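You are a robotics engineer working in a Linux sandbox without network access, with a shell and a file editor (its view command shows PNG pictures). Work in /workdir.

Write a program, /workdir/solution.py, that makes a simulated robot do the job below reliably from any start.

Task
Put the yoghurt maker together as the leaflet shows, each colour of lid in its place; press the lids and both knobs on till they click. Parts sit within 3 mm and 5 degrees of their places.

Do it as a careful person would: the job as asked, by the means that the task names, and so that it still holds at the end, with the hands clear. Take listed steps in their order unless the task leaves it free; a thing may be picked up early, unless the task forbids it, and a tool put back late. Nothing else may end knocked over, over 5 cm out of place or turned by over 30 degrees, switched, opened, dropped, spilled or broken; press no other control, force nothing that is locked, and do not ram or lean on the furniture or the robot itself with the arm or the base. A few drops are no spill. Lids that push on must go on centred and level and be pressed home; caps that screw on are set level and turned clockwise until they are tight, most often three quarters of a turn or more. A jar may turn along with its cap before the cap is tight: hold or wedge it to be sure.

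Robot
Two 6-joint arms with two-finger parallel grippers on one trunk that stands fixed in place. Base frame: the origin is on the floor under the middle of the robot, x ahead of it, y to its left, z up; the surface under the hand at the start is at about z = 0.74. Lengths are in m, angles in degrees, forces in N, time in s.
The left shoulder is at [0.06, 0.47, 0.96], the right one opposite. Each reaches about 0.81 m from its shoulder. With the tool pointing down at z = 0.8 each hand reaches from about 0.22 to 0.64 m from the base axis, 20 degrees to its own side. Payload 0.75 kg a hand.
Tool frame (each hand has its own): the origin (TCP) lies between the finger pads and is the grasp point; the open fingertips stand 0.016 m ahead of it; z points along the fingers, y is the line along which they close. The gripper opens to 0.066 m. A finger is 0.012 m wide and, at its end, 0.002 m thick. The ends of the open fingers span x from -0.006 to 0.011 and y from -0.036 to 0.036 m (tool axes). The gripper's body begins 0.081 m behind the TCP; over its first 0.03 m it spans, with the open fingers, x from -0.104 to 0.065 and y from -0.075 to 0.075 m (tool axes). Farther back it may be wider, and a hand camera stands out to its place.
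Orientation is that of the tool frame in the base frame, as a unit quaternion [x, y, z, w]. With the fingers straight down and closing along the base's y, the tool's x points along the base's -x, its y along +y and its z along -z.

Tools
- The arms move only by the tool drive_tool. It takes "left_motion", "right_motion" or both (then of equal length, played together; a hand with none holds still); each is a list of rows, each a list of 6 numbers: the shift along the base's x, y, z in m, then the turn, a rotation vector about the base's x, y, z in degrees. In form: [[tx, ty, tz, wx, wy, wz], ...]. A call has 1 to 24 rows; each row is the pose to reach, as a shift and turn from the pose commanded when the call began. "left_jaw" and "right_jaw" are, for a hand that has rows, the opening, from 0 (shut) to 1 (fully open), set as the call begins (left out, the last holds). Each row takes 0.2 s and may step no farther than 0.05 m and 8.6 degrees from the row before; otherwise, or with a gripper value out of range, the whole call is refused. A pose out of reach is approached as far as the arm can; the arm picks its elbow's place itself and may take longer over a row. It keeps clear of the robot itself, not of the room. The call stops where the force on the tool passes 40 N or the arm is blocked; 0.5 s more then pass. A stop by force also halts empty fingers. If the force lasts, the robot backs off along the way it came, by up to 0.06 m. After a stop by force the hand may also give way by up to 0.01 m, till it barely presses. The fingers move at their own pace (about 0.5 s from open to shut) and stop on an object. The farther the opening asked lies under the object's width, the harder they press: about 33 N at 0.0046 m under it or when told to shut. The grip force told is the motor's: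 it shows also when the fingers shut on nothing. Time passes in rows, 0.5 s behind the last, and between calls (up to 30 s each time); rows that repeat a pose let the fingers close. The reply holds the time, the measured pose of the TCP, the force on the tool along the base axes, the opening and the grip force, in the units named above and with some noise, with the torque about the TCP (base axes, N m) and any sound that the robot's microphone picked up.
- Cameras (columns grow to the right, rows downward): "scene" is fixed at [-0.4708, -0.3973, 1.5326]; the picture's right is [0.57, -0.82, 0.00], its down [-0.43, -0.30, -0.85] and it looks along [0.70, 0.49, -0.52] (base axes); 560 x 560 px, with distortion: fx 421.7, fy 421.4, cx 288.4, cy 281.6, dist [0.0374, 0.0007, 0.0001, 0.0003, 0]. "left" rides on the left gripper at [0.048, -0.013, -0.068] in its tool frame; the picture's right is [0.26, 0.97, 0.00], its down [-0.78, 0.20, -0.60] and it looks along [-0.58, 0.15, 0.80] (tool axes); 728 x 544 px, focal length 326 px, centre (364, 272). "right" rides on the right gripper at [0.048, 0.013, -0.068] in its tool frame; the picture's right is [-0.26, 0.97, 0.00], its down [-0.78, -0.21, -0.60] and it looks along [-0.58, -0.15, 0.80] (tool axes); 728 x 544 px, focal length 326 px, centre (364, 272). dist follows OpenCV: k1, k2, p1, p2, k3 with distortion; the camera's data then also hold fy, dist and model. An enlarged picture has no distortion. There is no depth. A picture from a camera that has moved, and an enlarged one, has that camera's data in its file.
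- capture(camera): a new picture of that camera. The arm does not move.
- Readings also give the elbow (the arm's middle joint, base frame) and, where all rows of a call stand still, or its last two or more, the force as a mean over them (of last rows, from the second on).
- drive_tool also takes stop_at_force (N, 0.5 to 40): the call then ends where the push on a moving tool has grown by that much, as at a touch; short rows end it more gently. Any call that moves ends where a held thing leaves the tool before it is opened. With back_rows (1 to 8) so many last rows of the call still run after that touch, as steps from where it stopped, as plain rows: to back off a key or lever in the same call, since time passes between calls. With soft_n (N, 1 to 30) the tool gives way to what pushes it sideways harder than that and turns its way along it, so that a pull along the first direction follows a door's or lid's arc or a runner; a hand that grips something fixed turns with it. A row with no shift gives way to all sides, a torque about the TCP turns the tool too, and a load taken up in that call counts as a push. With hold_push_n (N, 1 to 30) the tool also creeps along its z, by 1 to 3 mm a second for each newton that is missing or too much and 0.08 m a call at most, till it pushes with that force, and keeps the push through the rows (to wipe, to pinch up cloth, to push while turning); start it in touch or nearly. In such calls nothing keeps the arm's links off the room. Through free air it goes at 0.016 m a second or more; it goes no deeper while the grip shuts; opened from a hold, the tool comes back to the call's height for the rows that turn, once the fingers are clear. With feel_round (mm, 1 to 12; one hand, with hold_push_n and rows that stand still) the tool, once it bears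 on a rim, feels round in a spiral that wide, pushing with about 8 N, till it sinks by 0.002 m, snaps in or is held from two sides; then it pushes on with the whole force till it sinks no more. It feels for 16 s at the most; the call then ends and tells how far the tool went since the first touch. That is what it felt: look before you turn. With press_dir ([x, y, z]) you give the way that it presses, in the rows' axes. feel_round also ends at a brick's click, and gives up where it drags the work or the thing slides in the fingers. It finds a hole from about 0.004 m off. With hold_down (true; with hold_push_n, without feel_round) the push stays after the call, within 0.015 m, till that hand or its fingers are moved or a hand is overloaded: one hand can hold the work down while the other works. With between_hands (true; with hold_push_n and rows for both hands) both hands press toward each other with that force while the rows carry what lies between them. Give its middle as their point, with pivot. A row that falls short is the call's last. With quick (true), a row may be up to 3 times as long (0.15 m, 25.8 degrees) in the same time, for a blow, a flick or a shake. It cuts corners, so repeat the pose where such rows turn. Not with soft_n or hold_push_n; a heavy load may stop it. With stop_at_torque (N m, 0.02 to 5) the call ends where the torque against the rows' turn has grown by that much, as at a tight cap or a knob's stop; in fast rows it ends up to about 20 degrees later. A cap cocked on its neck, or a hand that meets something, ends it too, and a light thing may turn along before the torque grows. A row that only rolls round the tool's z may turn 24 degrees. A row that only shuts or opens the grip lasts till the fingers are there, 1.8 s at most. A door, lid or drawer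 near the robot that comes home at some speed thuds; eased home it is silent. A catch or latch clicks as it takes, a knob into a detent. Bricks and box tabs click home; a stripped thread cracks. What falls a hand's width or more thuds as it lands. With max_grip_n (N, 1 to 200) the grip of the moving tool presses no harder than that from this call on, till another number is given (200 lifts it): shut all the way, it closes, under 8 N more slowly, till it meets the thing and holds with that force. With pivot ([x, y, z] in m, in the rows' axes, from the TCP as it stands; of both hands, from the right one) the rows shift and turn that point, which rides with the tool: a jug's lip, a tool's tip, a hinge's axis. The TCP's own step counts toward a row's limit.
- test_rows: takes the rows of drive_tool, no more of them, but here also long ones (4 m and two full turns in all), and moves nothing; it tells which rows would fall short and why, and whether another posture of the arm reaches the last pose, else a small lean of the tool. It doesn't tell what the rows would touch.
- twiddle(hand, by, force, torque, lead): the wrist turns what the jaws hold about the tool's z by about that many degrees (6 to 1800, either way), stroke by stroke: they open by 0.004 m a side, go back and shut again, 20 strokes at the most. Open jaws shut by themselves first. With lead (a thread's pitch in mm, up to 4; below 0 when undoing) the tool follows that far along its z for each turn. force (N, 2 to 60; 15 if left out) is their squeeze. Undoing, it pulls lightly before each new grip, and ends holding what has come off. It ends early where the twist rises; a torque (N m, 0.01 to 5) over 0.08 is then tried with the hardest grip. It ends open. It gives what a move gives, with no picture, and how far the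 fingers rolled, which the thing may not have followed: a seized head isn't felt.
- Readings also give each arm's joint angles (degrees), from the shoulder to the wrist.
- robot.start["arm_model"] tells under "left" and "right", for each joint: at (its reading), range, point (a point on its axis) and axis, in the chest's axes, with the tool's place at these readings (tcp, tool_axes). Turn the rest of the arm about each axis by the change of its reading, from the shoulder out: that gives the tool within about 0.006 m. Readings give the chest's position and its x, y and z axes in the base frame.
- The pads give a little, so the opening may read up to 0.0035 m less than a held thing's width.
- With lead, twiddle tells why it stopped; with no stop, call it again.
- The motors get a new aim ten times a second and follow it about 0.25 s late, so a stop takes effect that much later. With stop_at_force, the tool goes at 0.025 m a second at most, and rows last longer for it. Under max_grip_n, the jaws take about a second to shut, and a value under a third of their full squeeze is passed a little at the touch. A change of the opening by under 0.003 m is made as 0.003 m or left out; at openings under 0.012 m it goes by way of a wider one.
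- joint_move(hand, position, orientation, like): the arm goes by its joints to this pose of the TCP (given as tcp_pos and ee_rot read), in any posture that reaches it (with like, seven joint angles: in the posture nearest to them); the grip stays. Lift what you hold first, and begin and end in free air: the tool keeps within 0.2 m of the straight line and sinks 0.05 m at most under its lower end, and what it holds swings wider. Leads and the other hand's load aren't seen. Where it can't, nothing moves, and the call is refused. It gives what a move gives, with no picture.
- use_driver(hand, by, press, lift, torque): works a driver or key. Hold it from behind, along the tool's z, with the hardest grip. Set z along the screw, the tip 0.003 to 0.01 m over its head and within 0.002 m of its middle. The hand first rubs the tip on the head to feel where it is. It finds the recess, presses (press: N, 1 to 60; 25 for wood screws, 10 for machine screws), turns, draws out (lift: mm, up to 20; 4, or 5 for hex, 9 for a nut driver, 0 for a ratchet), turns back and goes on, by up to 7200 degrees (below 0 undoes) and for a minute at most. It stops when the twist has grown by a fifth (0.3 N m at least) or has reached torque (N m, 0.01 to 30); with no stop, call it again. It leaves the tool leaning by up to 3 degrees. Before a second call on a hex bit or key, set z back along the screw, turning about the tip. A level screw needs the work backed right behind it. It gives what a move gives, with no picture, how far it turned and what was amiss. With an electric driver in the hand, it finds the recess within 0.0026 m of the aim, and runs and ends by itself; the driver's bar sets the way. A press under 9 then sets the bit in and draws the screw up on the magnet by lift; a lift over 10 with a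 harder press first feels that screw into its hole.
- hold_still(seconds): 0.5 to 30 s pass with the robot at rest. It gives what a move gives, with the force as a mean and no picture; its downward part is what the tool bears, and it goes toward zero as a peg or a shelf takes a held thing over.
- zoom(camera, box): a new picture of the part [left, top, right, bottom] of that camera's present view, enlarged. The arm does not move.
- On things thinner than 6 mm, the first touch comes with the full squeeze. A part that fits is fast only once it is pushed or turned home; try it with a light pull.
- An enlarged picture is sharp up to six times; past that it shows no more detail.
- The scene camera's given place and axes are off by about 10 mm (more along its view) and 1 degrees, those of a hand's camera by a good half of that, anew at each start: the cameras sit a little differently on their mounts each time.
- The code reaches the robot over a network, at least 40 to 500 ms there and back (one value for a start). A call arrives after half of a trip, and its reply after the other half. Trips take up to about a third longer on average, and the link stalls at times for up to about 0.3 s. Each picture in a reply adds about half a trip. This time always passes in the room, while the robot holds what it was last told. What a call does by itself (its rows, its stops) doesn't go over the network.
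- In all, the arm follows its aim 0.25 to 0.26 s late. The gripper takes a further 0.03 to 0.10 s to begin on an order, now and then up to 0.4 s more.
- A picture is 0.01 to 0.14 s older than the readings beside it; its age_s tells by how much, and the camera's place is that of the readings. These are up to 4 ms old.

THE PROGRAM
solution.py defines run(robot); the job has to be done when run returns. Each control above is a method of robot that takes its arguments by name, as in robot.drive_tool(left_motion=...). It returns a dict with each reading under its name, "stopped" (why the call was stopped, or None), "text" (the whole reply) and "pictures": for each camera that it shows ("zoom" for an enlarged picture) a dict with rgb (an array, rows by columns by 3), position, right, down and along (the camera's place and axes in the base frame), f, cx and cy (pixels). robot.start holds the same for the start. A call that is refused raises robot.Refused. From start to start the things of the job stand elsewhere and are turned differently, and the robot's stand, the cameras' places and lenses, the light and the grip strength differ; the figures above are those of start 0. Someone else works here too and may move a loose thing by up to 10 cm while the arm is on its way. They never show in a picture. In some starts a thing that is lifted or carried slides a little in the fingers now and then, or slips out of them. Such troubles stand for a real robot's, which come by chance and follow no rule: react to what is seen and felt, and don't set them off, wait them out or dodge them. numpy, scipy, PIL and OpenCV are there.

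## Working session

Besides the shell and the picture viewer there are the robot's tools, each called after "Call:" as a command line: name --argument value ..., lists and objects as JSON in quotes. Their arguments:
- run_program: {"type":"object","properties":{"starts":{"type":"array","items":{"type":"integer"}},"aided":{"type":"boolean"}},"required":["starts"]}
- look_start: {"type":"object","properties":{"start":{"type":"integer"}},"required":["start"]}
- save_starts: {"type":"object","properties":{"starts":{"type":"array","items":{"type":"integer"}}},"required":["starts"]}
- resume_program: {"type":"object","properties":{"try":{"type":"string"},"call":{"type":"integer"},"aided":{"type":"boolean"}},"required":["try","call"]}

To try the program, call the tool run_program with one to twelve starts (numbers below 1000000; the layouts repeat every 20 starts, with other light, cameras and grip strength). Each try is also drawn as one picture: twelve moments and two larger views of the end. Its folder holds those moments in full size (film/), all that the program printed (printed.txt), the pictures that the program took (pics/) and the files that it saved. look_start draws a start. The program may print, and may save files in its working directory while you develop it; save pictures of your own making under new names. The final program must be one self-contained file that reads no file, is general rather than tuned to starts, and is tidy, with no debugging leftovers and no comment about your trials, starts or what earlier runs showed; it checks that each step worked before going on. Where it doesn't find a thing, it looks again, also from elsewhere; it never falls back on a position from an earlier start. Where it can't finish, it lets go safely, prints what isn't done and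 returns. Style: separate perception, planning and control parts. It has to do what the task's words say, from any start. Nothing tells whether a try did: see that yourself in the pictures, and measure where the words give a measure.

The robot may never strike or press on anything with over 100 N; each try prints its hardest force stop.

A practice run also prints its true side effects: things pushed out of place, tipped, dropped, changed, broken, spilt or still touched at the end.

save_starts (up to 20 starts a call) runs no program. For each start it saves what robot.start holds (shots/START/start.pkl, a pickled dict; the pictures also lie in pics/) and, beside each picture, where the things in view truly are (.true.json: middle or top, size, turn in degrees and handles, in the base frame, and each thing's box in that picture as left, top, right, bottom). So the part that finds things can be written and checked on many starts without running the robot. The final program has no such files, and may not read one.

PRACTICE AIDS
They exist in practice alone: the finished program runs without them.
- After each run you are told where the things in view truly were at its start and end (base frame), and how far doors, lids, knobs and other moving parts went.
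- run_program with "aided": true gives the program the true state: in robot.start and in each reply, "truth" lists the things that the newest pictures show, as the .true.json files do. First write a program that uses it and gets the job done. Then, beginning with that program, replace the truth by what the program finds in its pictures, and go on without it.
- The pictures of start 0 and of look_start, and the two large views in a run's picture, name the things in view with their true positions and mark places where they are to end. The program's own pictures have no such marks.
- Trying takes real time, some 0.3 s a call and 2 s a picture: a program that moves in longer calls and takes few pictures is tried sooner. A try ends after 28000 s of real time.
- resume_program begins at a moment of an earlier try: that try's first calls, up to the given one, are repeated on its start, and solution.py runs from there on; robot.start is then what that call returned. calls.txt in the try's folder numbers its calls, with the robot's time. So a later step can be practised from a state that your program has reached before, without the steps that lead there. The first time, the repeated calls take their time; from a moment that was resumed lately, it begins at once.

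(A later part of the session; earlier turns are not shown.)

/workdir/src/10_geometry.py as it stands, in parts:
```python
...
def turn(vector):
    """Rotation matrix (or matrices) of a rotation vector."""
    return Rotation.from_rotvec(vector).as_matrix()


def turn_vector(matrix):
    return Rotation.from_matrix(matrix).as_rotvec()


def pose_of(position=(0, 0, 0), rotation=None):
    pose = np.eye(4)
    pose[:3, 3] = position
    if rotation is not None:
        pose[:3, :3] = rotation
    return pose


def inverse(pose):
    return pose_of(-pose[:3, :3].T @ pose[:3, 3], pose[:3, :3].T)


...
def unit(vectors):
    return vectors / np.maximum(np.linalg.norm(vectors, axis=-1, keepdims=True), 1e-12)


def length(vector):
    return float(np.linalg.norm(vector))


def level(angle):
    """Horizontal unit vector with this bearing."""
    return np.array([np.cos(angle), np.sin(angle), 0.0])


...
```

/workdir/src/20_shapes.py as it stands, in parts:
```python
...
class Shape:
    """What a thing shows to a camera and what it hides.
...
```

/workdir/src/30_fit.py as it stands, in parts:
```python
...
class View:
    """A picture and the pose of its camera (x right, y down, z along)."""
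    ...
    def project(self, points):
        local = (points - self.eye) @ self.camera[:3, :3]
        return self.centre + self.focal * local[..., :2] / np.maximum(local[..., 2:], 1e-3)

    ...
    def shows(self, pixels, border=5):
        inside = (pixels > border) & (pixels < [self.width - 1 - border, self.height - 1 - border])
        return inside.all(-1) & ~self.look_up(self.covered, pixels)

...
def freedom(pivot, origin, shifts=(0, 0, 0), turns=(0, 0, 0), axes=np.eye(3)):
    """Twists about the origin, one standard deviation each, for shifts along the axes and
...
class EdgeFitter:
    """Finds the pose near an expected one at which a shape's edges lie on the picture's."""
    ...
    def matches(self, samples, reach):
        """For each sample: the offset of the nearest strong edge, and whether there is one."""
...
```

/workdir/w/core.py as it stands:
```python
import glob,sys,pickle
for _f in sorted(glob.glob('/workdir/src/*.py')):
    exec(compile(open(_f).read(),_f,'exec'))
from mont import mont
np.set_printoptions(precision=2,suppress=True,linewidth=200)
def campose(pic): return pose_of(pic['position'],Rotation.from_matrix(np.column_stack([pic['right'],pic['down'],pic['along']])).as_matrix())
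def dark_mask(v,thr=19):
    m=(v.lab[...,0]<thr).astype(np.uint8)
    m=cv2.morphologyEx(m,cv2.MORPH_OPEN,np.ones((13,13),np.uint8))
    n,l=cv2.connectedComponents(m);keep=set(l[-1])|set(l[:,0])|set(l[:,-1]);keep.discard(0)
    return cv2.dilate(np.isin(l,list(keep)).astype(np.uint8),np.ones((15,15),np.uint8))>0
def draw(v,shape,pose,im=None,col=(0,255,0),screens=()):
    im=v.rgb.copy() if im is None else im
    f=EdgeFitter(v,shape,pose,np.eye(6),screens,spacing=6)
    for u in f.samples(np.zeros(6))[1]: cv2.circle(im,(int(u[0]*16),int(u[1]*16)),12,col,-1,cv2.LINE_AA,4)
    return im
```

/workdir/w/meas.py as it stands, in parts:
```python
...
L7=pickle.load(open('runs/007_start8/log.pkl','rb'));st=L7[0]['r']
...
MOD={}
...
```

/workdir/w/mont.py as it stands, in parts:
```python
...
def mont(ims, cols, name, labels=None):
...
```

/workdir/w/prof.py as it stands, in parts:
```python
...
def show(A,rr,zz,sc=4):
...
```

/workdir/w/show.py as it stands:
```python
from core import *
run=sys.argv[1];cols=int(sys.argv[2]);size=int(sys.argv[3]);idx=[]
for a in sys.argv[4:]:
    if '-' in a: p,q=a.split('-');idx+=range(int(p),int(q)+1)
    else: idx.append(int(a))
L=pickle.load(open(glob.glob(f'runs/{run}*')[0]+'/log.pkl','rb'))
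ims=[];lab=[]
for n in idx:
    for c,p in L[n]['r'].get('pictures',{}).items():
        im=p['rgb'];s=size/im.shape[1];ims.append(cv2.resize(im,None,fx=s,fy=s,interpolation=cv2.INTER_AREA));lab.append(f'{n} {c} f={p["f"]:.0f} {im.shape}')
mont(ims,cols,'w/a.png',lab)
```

View /workdir/w/a.png

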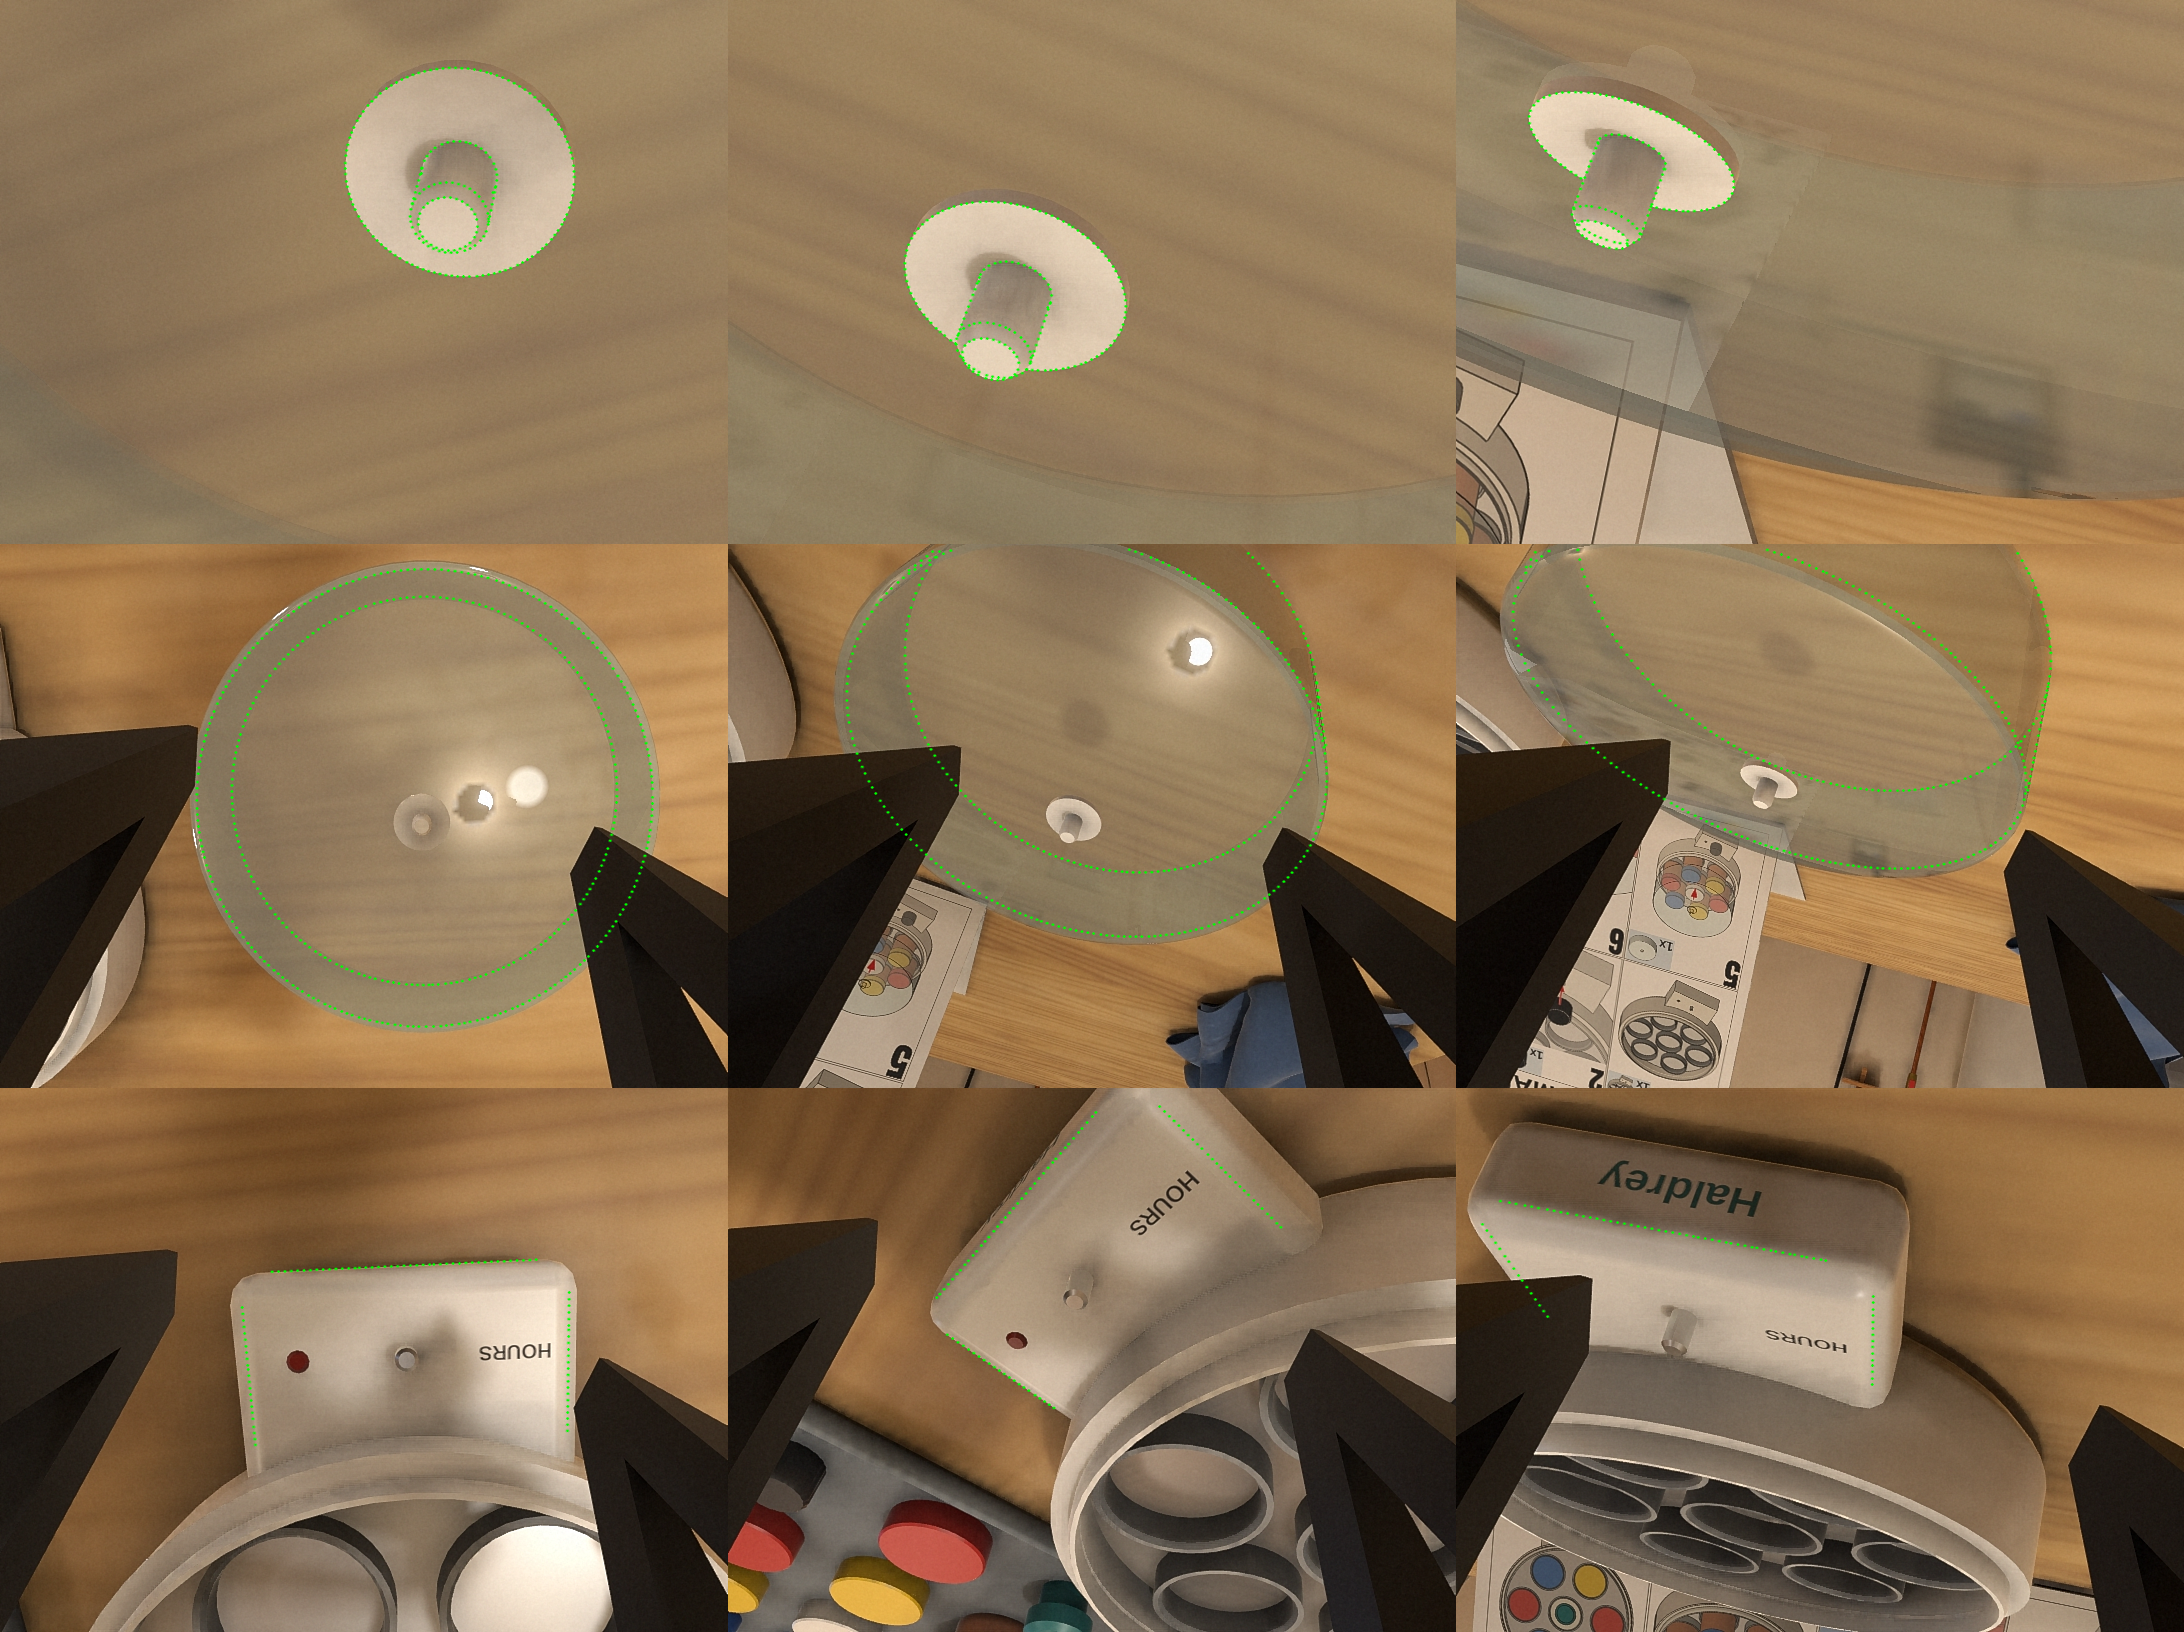

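```bash
cd /workdir
cat > w/reach.py <<'EOF'
from core import *
import json
st=pickle.load(open('shots/0/start.pkl','rb'));print(st['arm_model']['right']['range'],st['arm_model']['right']['at'],st['arm_model']['right']['axis'],st['arm_model']['right']['point'],st['arm_model']['right']['tcp'])
SH={'L':np.array([.06,.47,.96]),'R':np.array([.06,-.47,.96])}
def need(h,p):
    d=length((p-SH[h])[:2])
    for t in range(0,80):
        if np.hypot(d-0.2*np.sin(t*DEG),p[2]+0.012+0.2*np.cos(t*DEG)-.96)<0.592:return t
    return 99
for s in range(20):
    T=json.load(open(f'shots/{s}/pics/000_scene.true.json'))['things']
    for c in('left','right'):T+=json.load(open(f'shots/{s}/pics/000_{c}.true.json'))['things']
    mk=[t for t in T if t['name']=='yoghurt maker'][0];a=(mk['yaw']+90)*DEG;C=np.r_[mk['centre'][:2],0.84]+0.022*level(a)
    S=[C]+[C+0.065*level(a+(30+60*k)*DEG) for k in range(6)]+[C-0.124*level(a)-[0,0,0.05]]
    J={tuple(t['centre']) for t in T if t['name']=='stoneware jar'}
    dm=[t for t in T if 'dome' in t['name']][0]['centre']
    print(s,C[:2].round(3),'L',[need('L',p) for p in S],'R',[need('R',p) for p in S],'jars',sorted(need('R',np.array(j)+[0,0,.01]) for j in J),'dome',need('L',np.array(dm)+[0,0,.03]))
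EOF
python3 w/reach.py; rm -f w/a.png; python3 - <<'EOF'
import pickle
L=pickle.load(open('/workdir/runs/007_start8/log.pkl','rb'))
print([n for n,e in enumerate(L) if e['tag']=='hand'])
EOF
```

```text
[[-175.0, 175.0], [-104.0, 70.0], [0.0, 0.0], [2.0, 178.0], [-175.0, 175.0], [-105.0, 126.0], [-175.0, 175.0]] [40.56, 7.18, 0.0, 82.94, 0.0, 91.05, 40.24] [[0.0, 0.0, 1.0], [-0.6503, 0.7597, 0.0], [0.0, 0.0, 0.0], [-0.6503, 0.7597, 0.0], [0.7597, 0.6503, -0.0022], [-0.6503, 0.7597, 0.0001], [-0.0157, -0.0133, -0.9998]] [[0.06, -0.47, -0.0481], [0.06, -0.47, 0.0], [0.06, -0.47, 0.0], [0.1334, -0.4072, 0.2902], [0.2853, -0.2771, 0.2897], [0.3613, -0.2121, 0.2895], [0.3597, -0.2135, 0.1848]] [0.3582, -0.2148, 0.0898]
0 [0.48 0.07] L [0, 6, 0, 0, 0, 13, 18, 0] R [30, 51, 47, 27, 12, 15, 34, 7] jars [0, 0, 0, 0, 0, 0, 28] dome 0
1 [0.42 0.08] L [0, 0, 0, 0, 0, 0, 2, 0] R [21, 41, 37, 19, 4, 8, 26, 0] jars [0, 0, 0, 0, 0, 0, 0] dome 0
2 [0.47 0.03] L [6, 11, 0, 0, 2, 19, 24, 0] R [19, 37, 35, 17, 2, 4, 22, 0] jars [0, 0, 0, 0, 0, 0, 0] dome 0
3 [0.41 0.1 ] L [0, 0, 0, 0, 0, 0, 0, 0] R [22, 41, 39, 22, 6, 8, 25, 3] jars [0, 0, 0, 0, 0, 0, 0] dome 0
4 [0.51 0.02] L [14, 20, 2, 0, 10, 28, 33, 0] R [24, 44, 40, 21, 7, 11, 29, 1] jars [0, 0, 0, 0, 0, 0, 17] dome 0
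5 [0.52 0.02] L [16, 18, 1, 0, 16, 32, 33, 0] R [25, 46, 37, 18, 6, 15, 34, 0] jars [0, 0, 0, 0, 0, 0, 2] dome 0
6 [0.49 0.02] L [12, 16, 0, 0, 9, 26, 30, 0] R [20, 40, 35, 17, 3, 7, 26, 0] jars [0, 0, 0, 0, 0, 0, 0] dome 0
7 [0.45 0.12] L [0, 0, 0, 0, 0, 0, 0, 0] R [36, 60, 59, 37, 19, 20, 38, 17] jars [0, 0, 0, 0, 0, 1, 4] dome 0
8 [0.44 0.07] L [0, 0, 0, 0, 0, 5, 10, 0] R [21, 39, 38, 21, 5, 5, 22, 3] jars [0, 0, 0, 0, 0, 0, 0] dome 0
9 [0.55 0.1 ] L [8, 15, 0, 0, 2, 20, 26, 0] R [53, 99, 99, 48, 31, 35, 61, 25] jars [0, 0, 0, 0, 0, 6, 37] dome 0
10 [ 0.53 -0.02] L [29, 36, 17, 10, 23, 43, 51, 2] R [19, 38, 34, 16, 2, 6, 24, 0] jars [0, 0, 0, 0, 0, 0, 29] dome 0
11 [0.48 0.07] L [0, 5, 0, 0, 0, 12, 17, 0] R [31, 53, 50, 29, 13, 16, 34, 10] jars [0, 0, 0, 0, 0, 0, 5] dome 0
12 [0.48 0.09] L [0, 2, 0, 0, 0, 10, 14, 0] R [33, 56, 51, 30, 15, 18, 38, 10] jars [0, 0, 0, 0, 0, 0, 13] dome 0
13 [0.47 0.03] L [6, 12, 0, 0, 1, 19, 24, 0] R [19, 37, 35, 18, 2, 4, 21, 0] jars [0, 0, 0, 0, 0, 0, 8] dome 0
14 [0.52 0.12] L [0, 6, 0, 0, 0, 11, 17, 0] R [54, 99, 99, 50, 31, 36, 62, 26] jars [0, 0, 0, 0, 3, 13, 26] dome 0
15 [0.43 0.02] L [0, 3, 0, 0, 0, 14, 17, 0] R [8, 26, 23, 7, 0, 0, 12, 0] jars [0, 0, 0, 0, 0, 0, 0] dome 0
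16 [0.47 0.04] L [4, 9, 0, 0, 1, 18, 22, 0] R [19, 38, 35, 17, 2, 5, 23, 0] jars [0, 0, 0, 0, 0, 0, 7] dome 0
17 [0.47 0.17] L [0, 0, 0, 0, 0, 0, 0, 0] R [57, 99, 99, 57, 35, 36, 61, 33] jars [0, 0, 0, 0, 0, 10, 24] dome 0
18 [0.49 0.02] L [11, 17, 0, 0, 7, 24, 29, 0] R [21, 40, 37, 19, 4, 7, 25, 0] jars [0, 0, 0, 0, 0, 0, 17] dome 0
19 [0.45 0.05] L [0, 2, 0, 0, 0, 12, 15, 0] R [19, 38, 35, 17, 2, 5, 23, 0] jars [0, 0, 0, 0, 0, 0, 0] dome 0
[214, 215, 218, 219, 222, 223]
```

```bash
cd /workdir && rm -f w/a.png; python3 w/show.py 007 3 640 214 218 222 215 219 223
```

```text
(no output)
```

View /workdir/w/a.png

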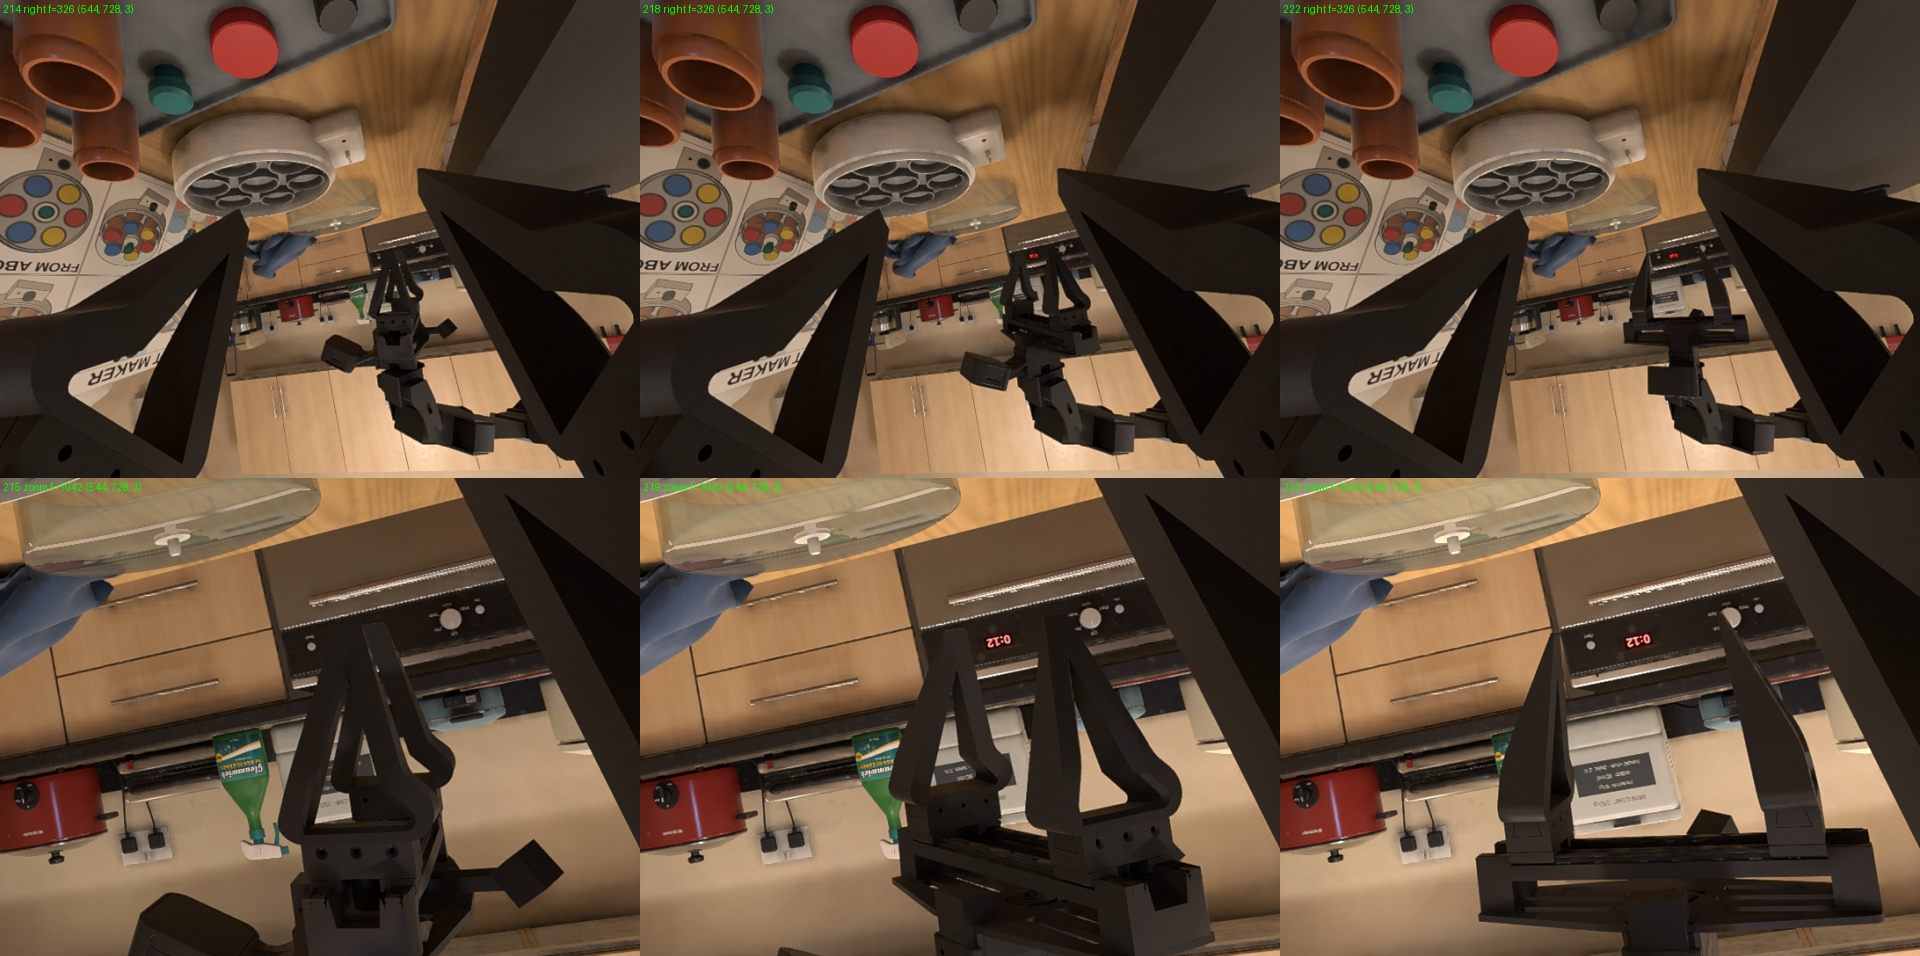

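```bash
cd /workdir && cat > w/fing.py <<'EOF'
from meas import *
ims=[]
for h,n in (('left',None),('right',None)):
    e=[e for e in L7 if e['tag']=='cap' and e['cam']==h][2];pic=e['r']['pictures'][h];C=campose(pic)
    d=MOD[h].__defaults__;x=d[0];X0=d[1].__defaults__[1];X=X0@pose_of(x[6:9],turn(x[9:12]));print(h,X0[:3,3]/MM,X0[:3,:3].T.round(4).tolist(),X[:3,3]/MM,e['last'][h+'_opening'])
    v=View(pic,X)
    for s in(-1,1):
        xs=np.arange(-40,40,0.15);zs=np.arange(25,-85,-0.15);G=np.stack(np.broadcast_arrays(xs[None],s*33.,zs[:,None]),-1)*MM
        u=v.project(G).astype(np.float32);im=cv2.remap((255*(v.rgb/255.)**0.5).astype(np.uint8),u[...,0],u[...,1],cv2.INTER_CUBIC)
        for a in range(-40,40,10):
            cv2.line(im,(int((a+40)/.15),0),(int((a+40)/.15),999),(0,255,0) if a else (255,0,0),1)
        for a in range(20,-85,-10):
            cv2.line(im,(0,int((25-a)/.15)),(999,int((25-a)/.15)),(0,255,0) if a else (255,0,0),1)
        ims.append(im)
mont(ims,4,'w/a.png')
EOF
rm -f w/a.png; python3 w/fing.py
```

```text
left [ 48.03 -12.79 -67.49] [[0.2568, 0.9665, 0.0011], [-0.7757, 0.2067, -0.5963], [-0.5765, 0.1523, 0.8028]] [ 48.61 -11.41 -72.2 ] 0.066
right [ 47.01  12.79 -67.62] [[-0.2554, 0.9668, -0.0005], [-0.7765, -0.2054, -0.5958], [-0.5761, -0.1517, 0.8032]] [ 53.83  11.99 -78.4 ] 0.066
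```

View /workdir/w/a.png

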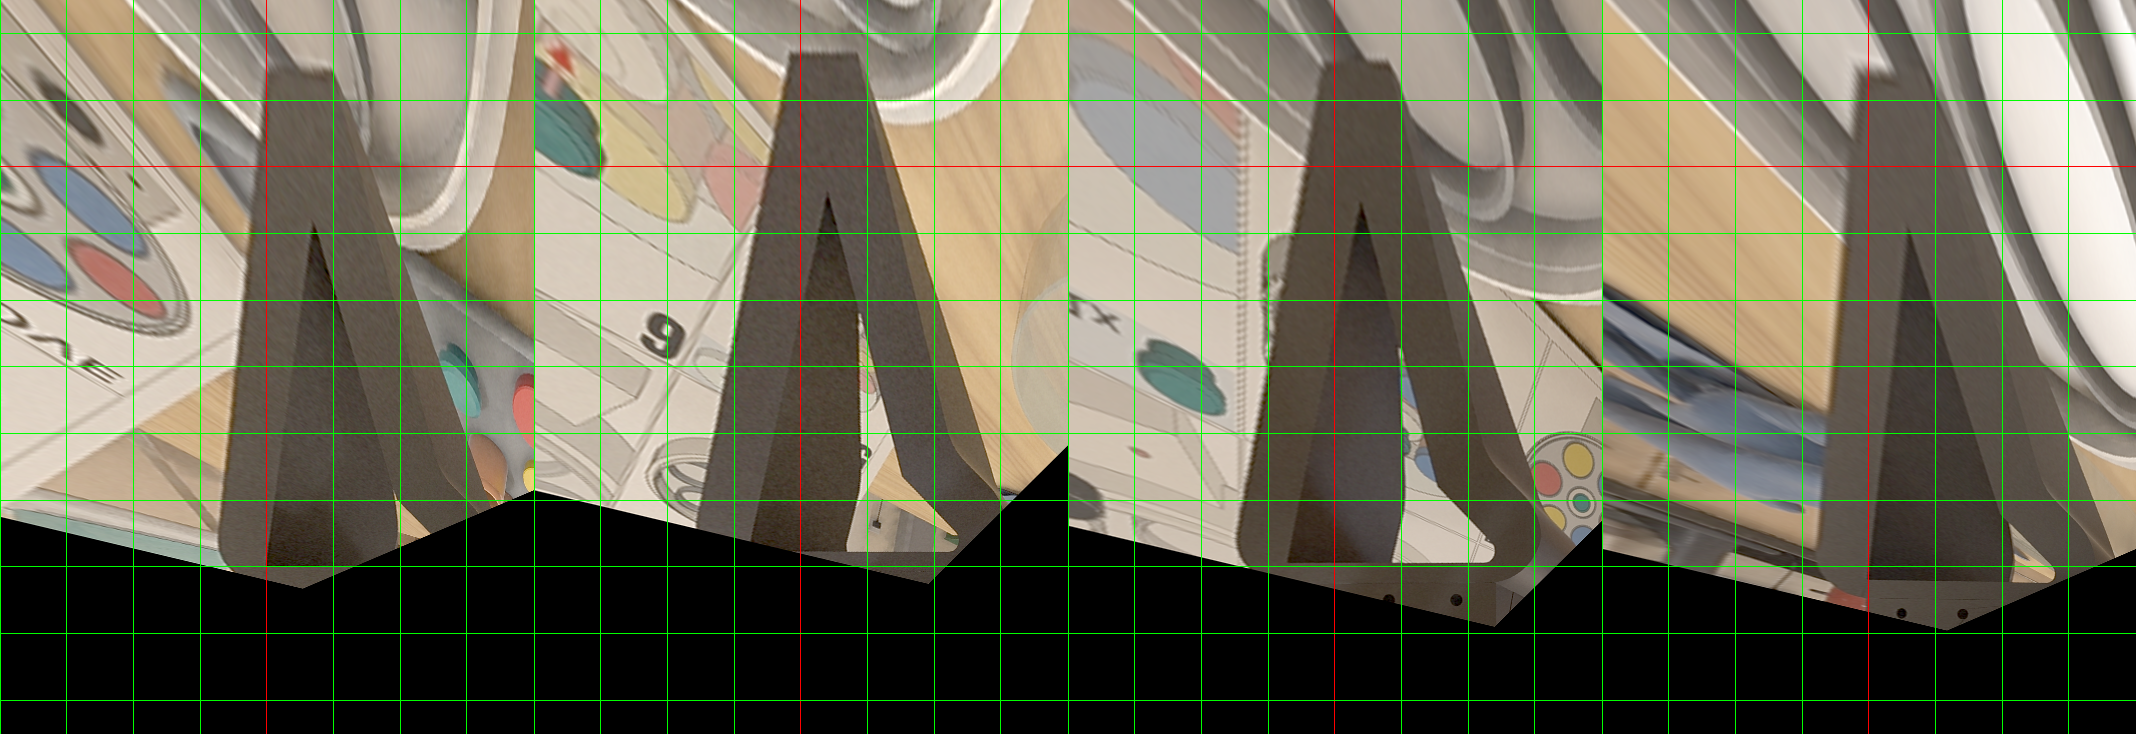

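```bash
cd /workdir && cat > w/fing2.py <<'EOF'
from meas import *
V=[]
def add(rgb,pic,X,op,cam): 
    v=View(dict(pic,rgb=rgb),X);v.op=op;v.cam=cam;V.append(v)
XC={}
for c,h in enumerate(('left','right')):
    P=[e['r']['pictures'][h] for e in L7 if e['tag']=='cap' and e['cam']==h]
    d=MOD[h].__defaults__;x=d[0];X0=d[1].__defaults__[1];X=X0@pose_of(x[6:9],turn(x[9:12]));XC[h]=X0
    add(np.percentile([p['rgb'] for p in P],70,axis=0).astype(np.uint8),P[0],X,66,c)
L3=pickle.load(open('runs/003_start0/log.pkl','rb'))
for e in L3:
    if e['tag']=='jaw' and 'cam' in e:
        h=e['cam'];op=e['last'][h+'_opening']*1000
        if op>30:add(e['r']['pictures'][h]['rgb'],e['r']['pictures'][h],XC[h],op,2+(h=='right'))
names='xa xb tb xc dc xd dd xe de xf df'.split();p0=np.array([-1.5,8.5,2,-14,2,21,16,4,0.5,-6,2.])
def lines(p,op):
    xa,xb,tb,xc,dc,xd,dd,xe,de,xf,df=p;out=[]
    for s in(-1,1):
        f=lambda x,d,z:np.array([x,s*(op/2+d),z])*MM
        out+=[np.linspace(f(xa,0,16),f(xb,0,16),12)[1:-1],np.linspace(f(xa,0,16),f(xc,dc,-50),30)[1:],np.linspace(f(xb,tb,16),f(xd,dd,-25),30)[1:]]
    return out
def cam(x,v):
    o=x[len(p0)+6*v.cam:][:6];return base[id(v)]@pose_of(o[:3]*MM,turn(o[3:]*DEG))
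base={id(v):v.camera.copy() for v in V}
x=np.r_[p0,np.zeros(24)]
for c in(2,3):
    v=[v for v in V if v.cam==c and v.op>60][0]
    S=Shape(lines=[np.r_[l[0],l[-1]] for l in lines(p0,66)],scale=1)
    f=EdgeFitter(v,S,np.eye(4),freedom(v.eye,np.zeros(3),[5*MM]*3,[0.6*DEG]*3)).fit(4,600);d=inverse(v.camera)@inverse(f.pose)@v.camera
    x[len(p0)+6*c:][:6]=np.r_[d[:3,3]/MM,turn_vector(d[:3,:3])/DEG];print(f.support,x[len(p0)+6*c:][:6])
for reach in(20,14,10,6,4,3,3):
    T=[]
    for v in V:
        v.camera=cam(x,v);ls=lines(x[:len(p0)],v.op);X=np.vstack(ls);D_=np.vstack([np.tile(unit(l[-1]-l[0]),(len(l),1)) for l in ls])
        u=v.project(X);n=unit(v.project(X+1e-5*D_)-u)[:,::-1]*[-1,1]
        o,fo=EdgeFitter(v,None,np.eye(4),np.eye(6)).matches((X,u,n,np.zeros(len(u))),reach);ok=fo&v.shows(u);T.append((ok,(u+n*o[:,None])[ok],n[ok]))
    def res(y):
        r=[]
        for v,(ok,tg,n) in zip(V,T):
            v.camera=cam(y,v);e=((v.project(np.vstack(lines(y[:len(p0)],v.op))[ok])-tg)*n).sum(1);r.append(np.sign(e)*np.sqrt(np.log1p((e/(reach/4))**2)))
        return np.r_[np.concatenate(r),(y[:len(p0)]-p0)/4,y[len(p0):]/np.r_[([.5]*3+[.3]*3)*2,([6]*3+[.6]*3)*2]]
    x=least_squares(res,x,max_nfev=10).x
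print({k:round(float(a),2) for k,a in zip(names,x)});print(x[len(p0):].reshape(4,6))
ims=[]
for v in V:
    v.camera=cam(x,v);im=(255*(v.rgb/255.)**0.6).astype(np.uint8)
    for u in v.project(np.vstack(lines(x[:len(p0)],v.op))):cv2.circle(im,(int(u[0]*16),int(u[1]*16)),20,(0,255,0),-1,cv2.LINE_AA,4)
    ims.append(im[120:])
mont(ims,3,'w/a.png')
EOF
rm -f w/a.png; python3 w/fing2.py
```

```text
0.6808510638297872 [ 8.14 -5.06 -6.53 -1.06 -0.6  -0.26]
0.44785276073619634 [ 4.76 -0.25 11.27 -0.23  0.36  0.86]
{'xa': -1.18, 'xb': 8.61, 'tb': 2.17, 'xc': -25.39, 'dc': 6.74, 'xd': 16.77, 'dd': 20.11, 'xe': 4.0, 'de': 0.5, 'xf': -6.0, 'df': 2.0}
[[-0.54  0.34 -0.07 -0.01  0.46 -0.02]
 [-0.15 -0.89  0.2   0.06 -0.03 -0.58]
 [ 6.09 -2.12 -7.97 -0.15  0.43  0.29]
 [ 7.08  1.21 12.36 -0.38 -0.33  0.75]]
```

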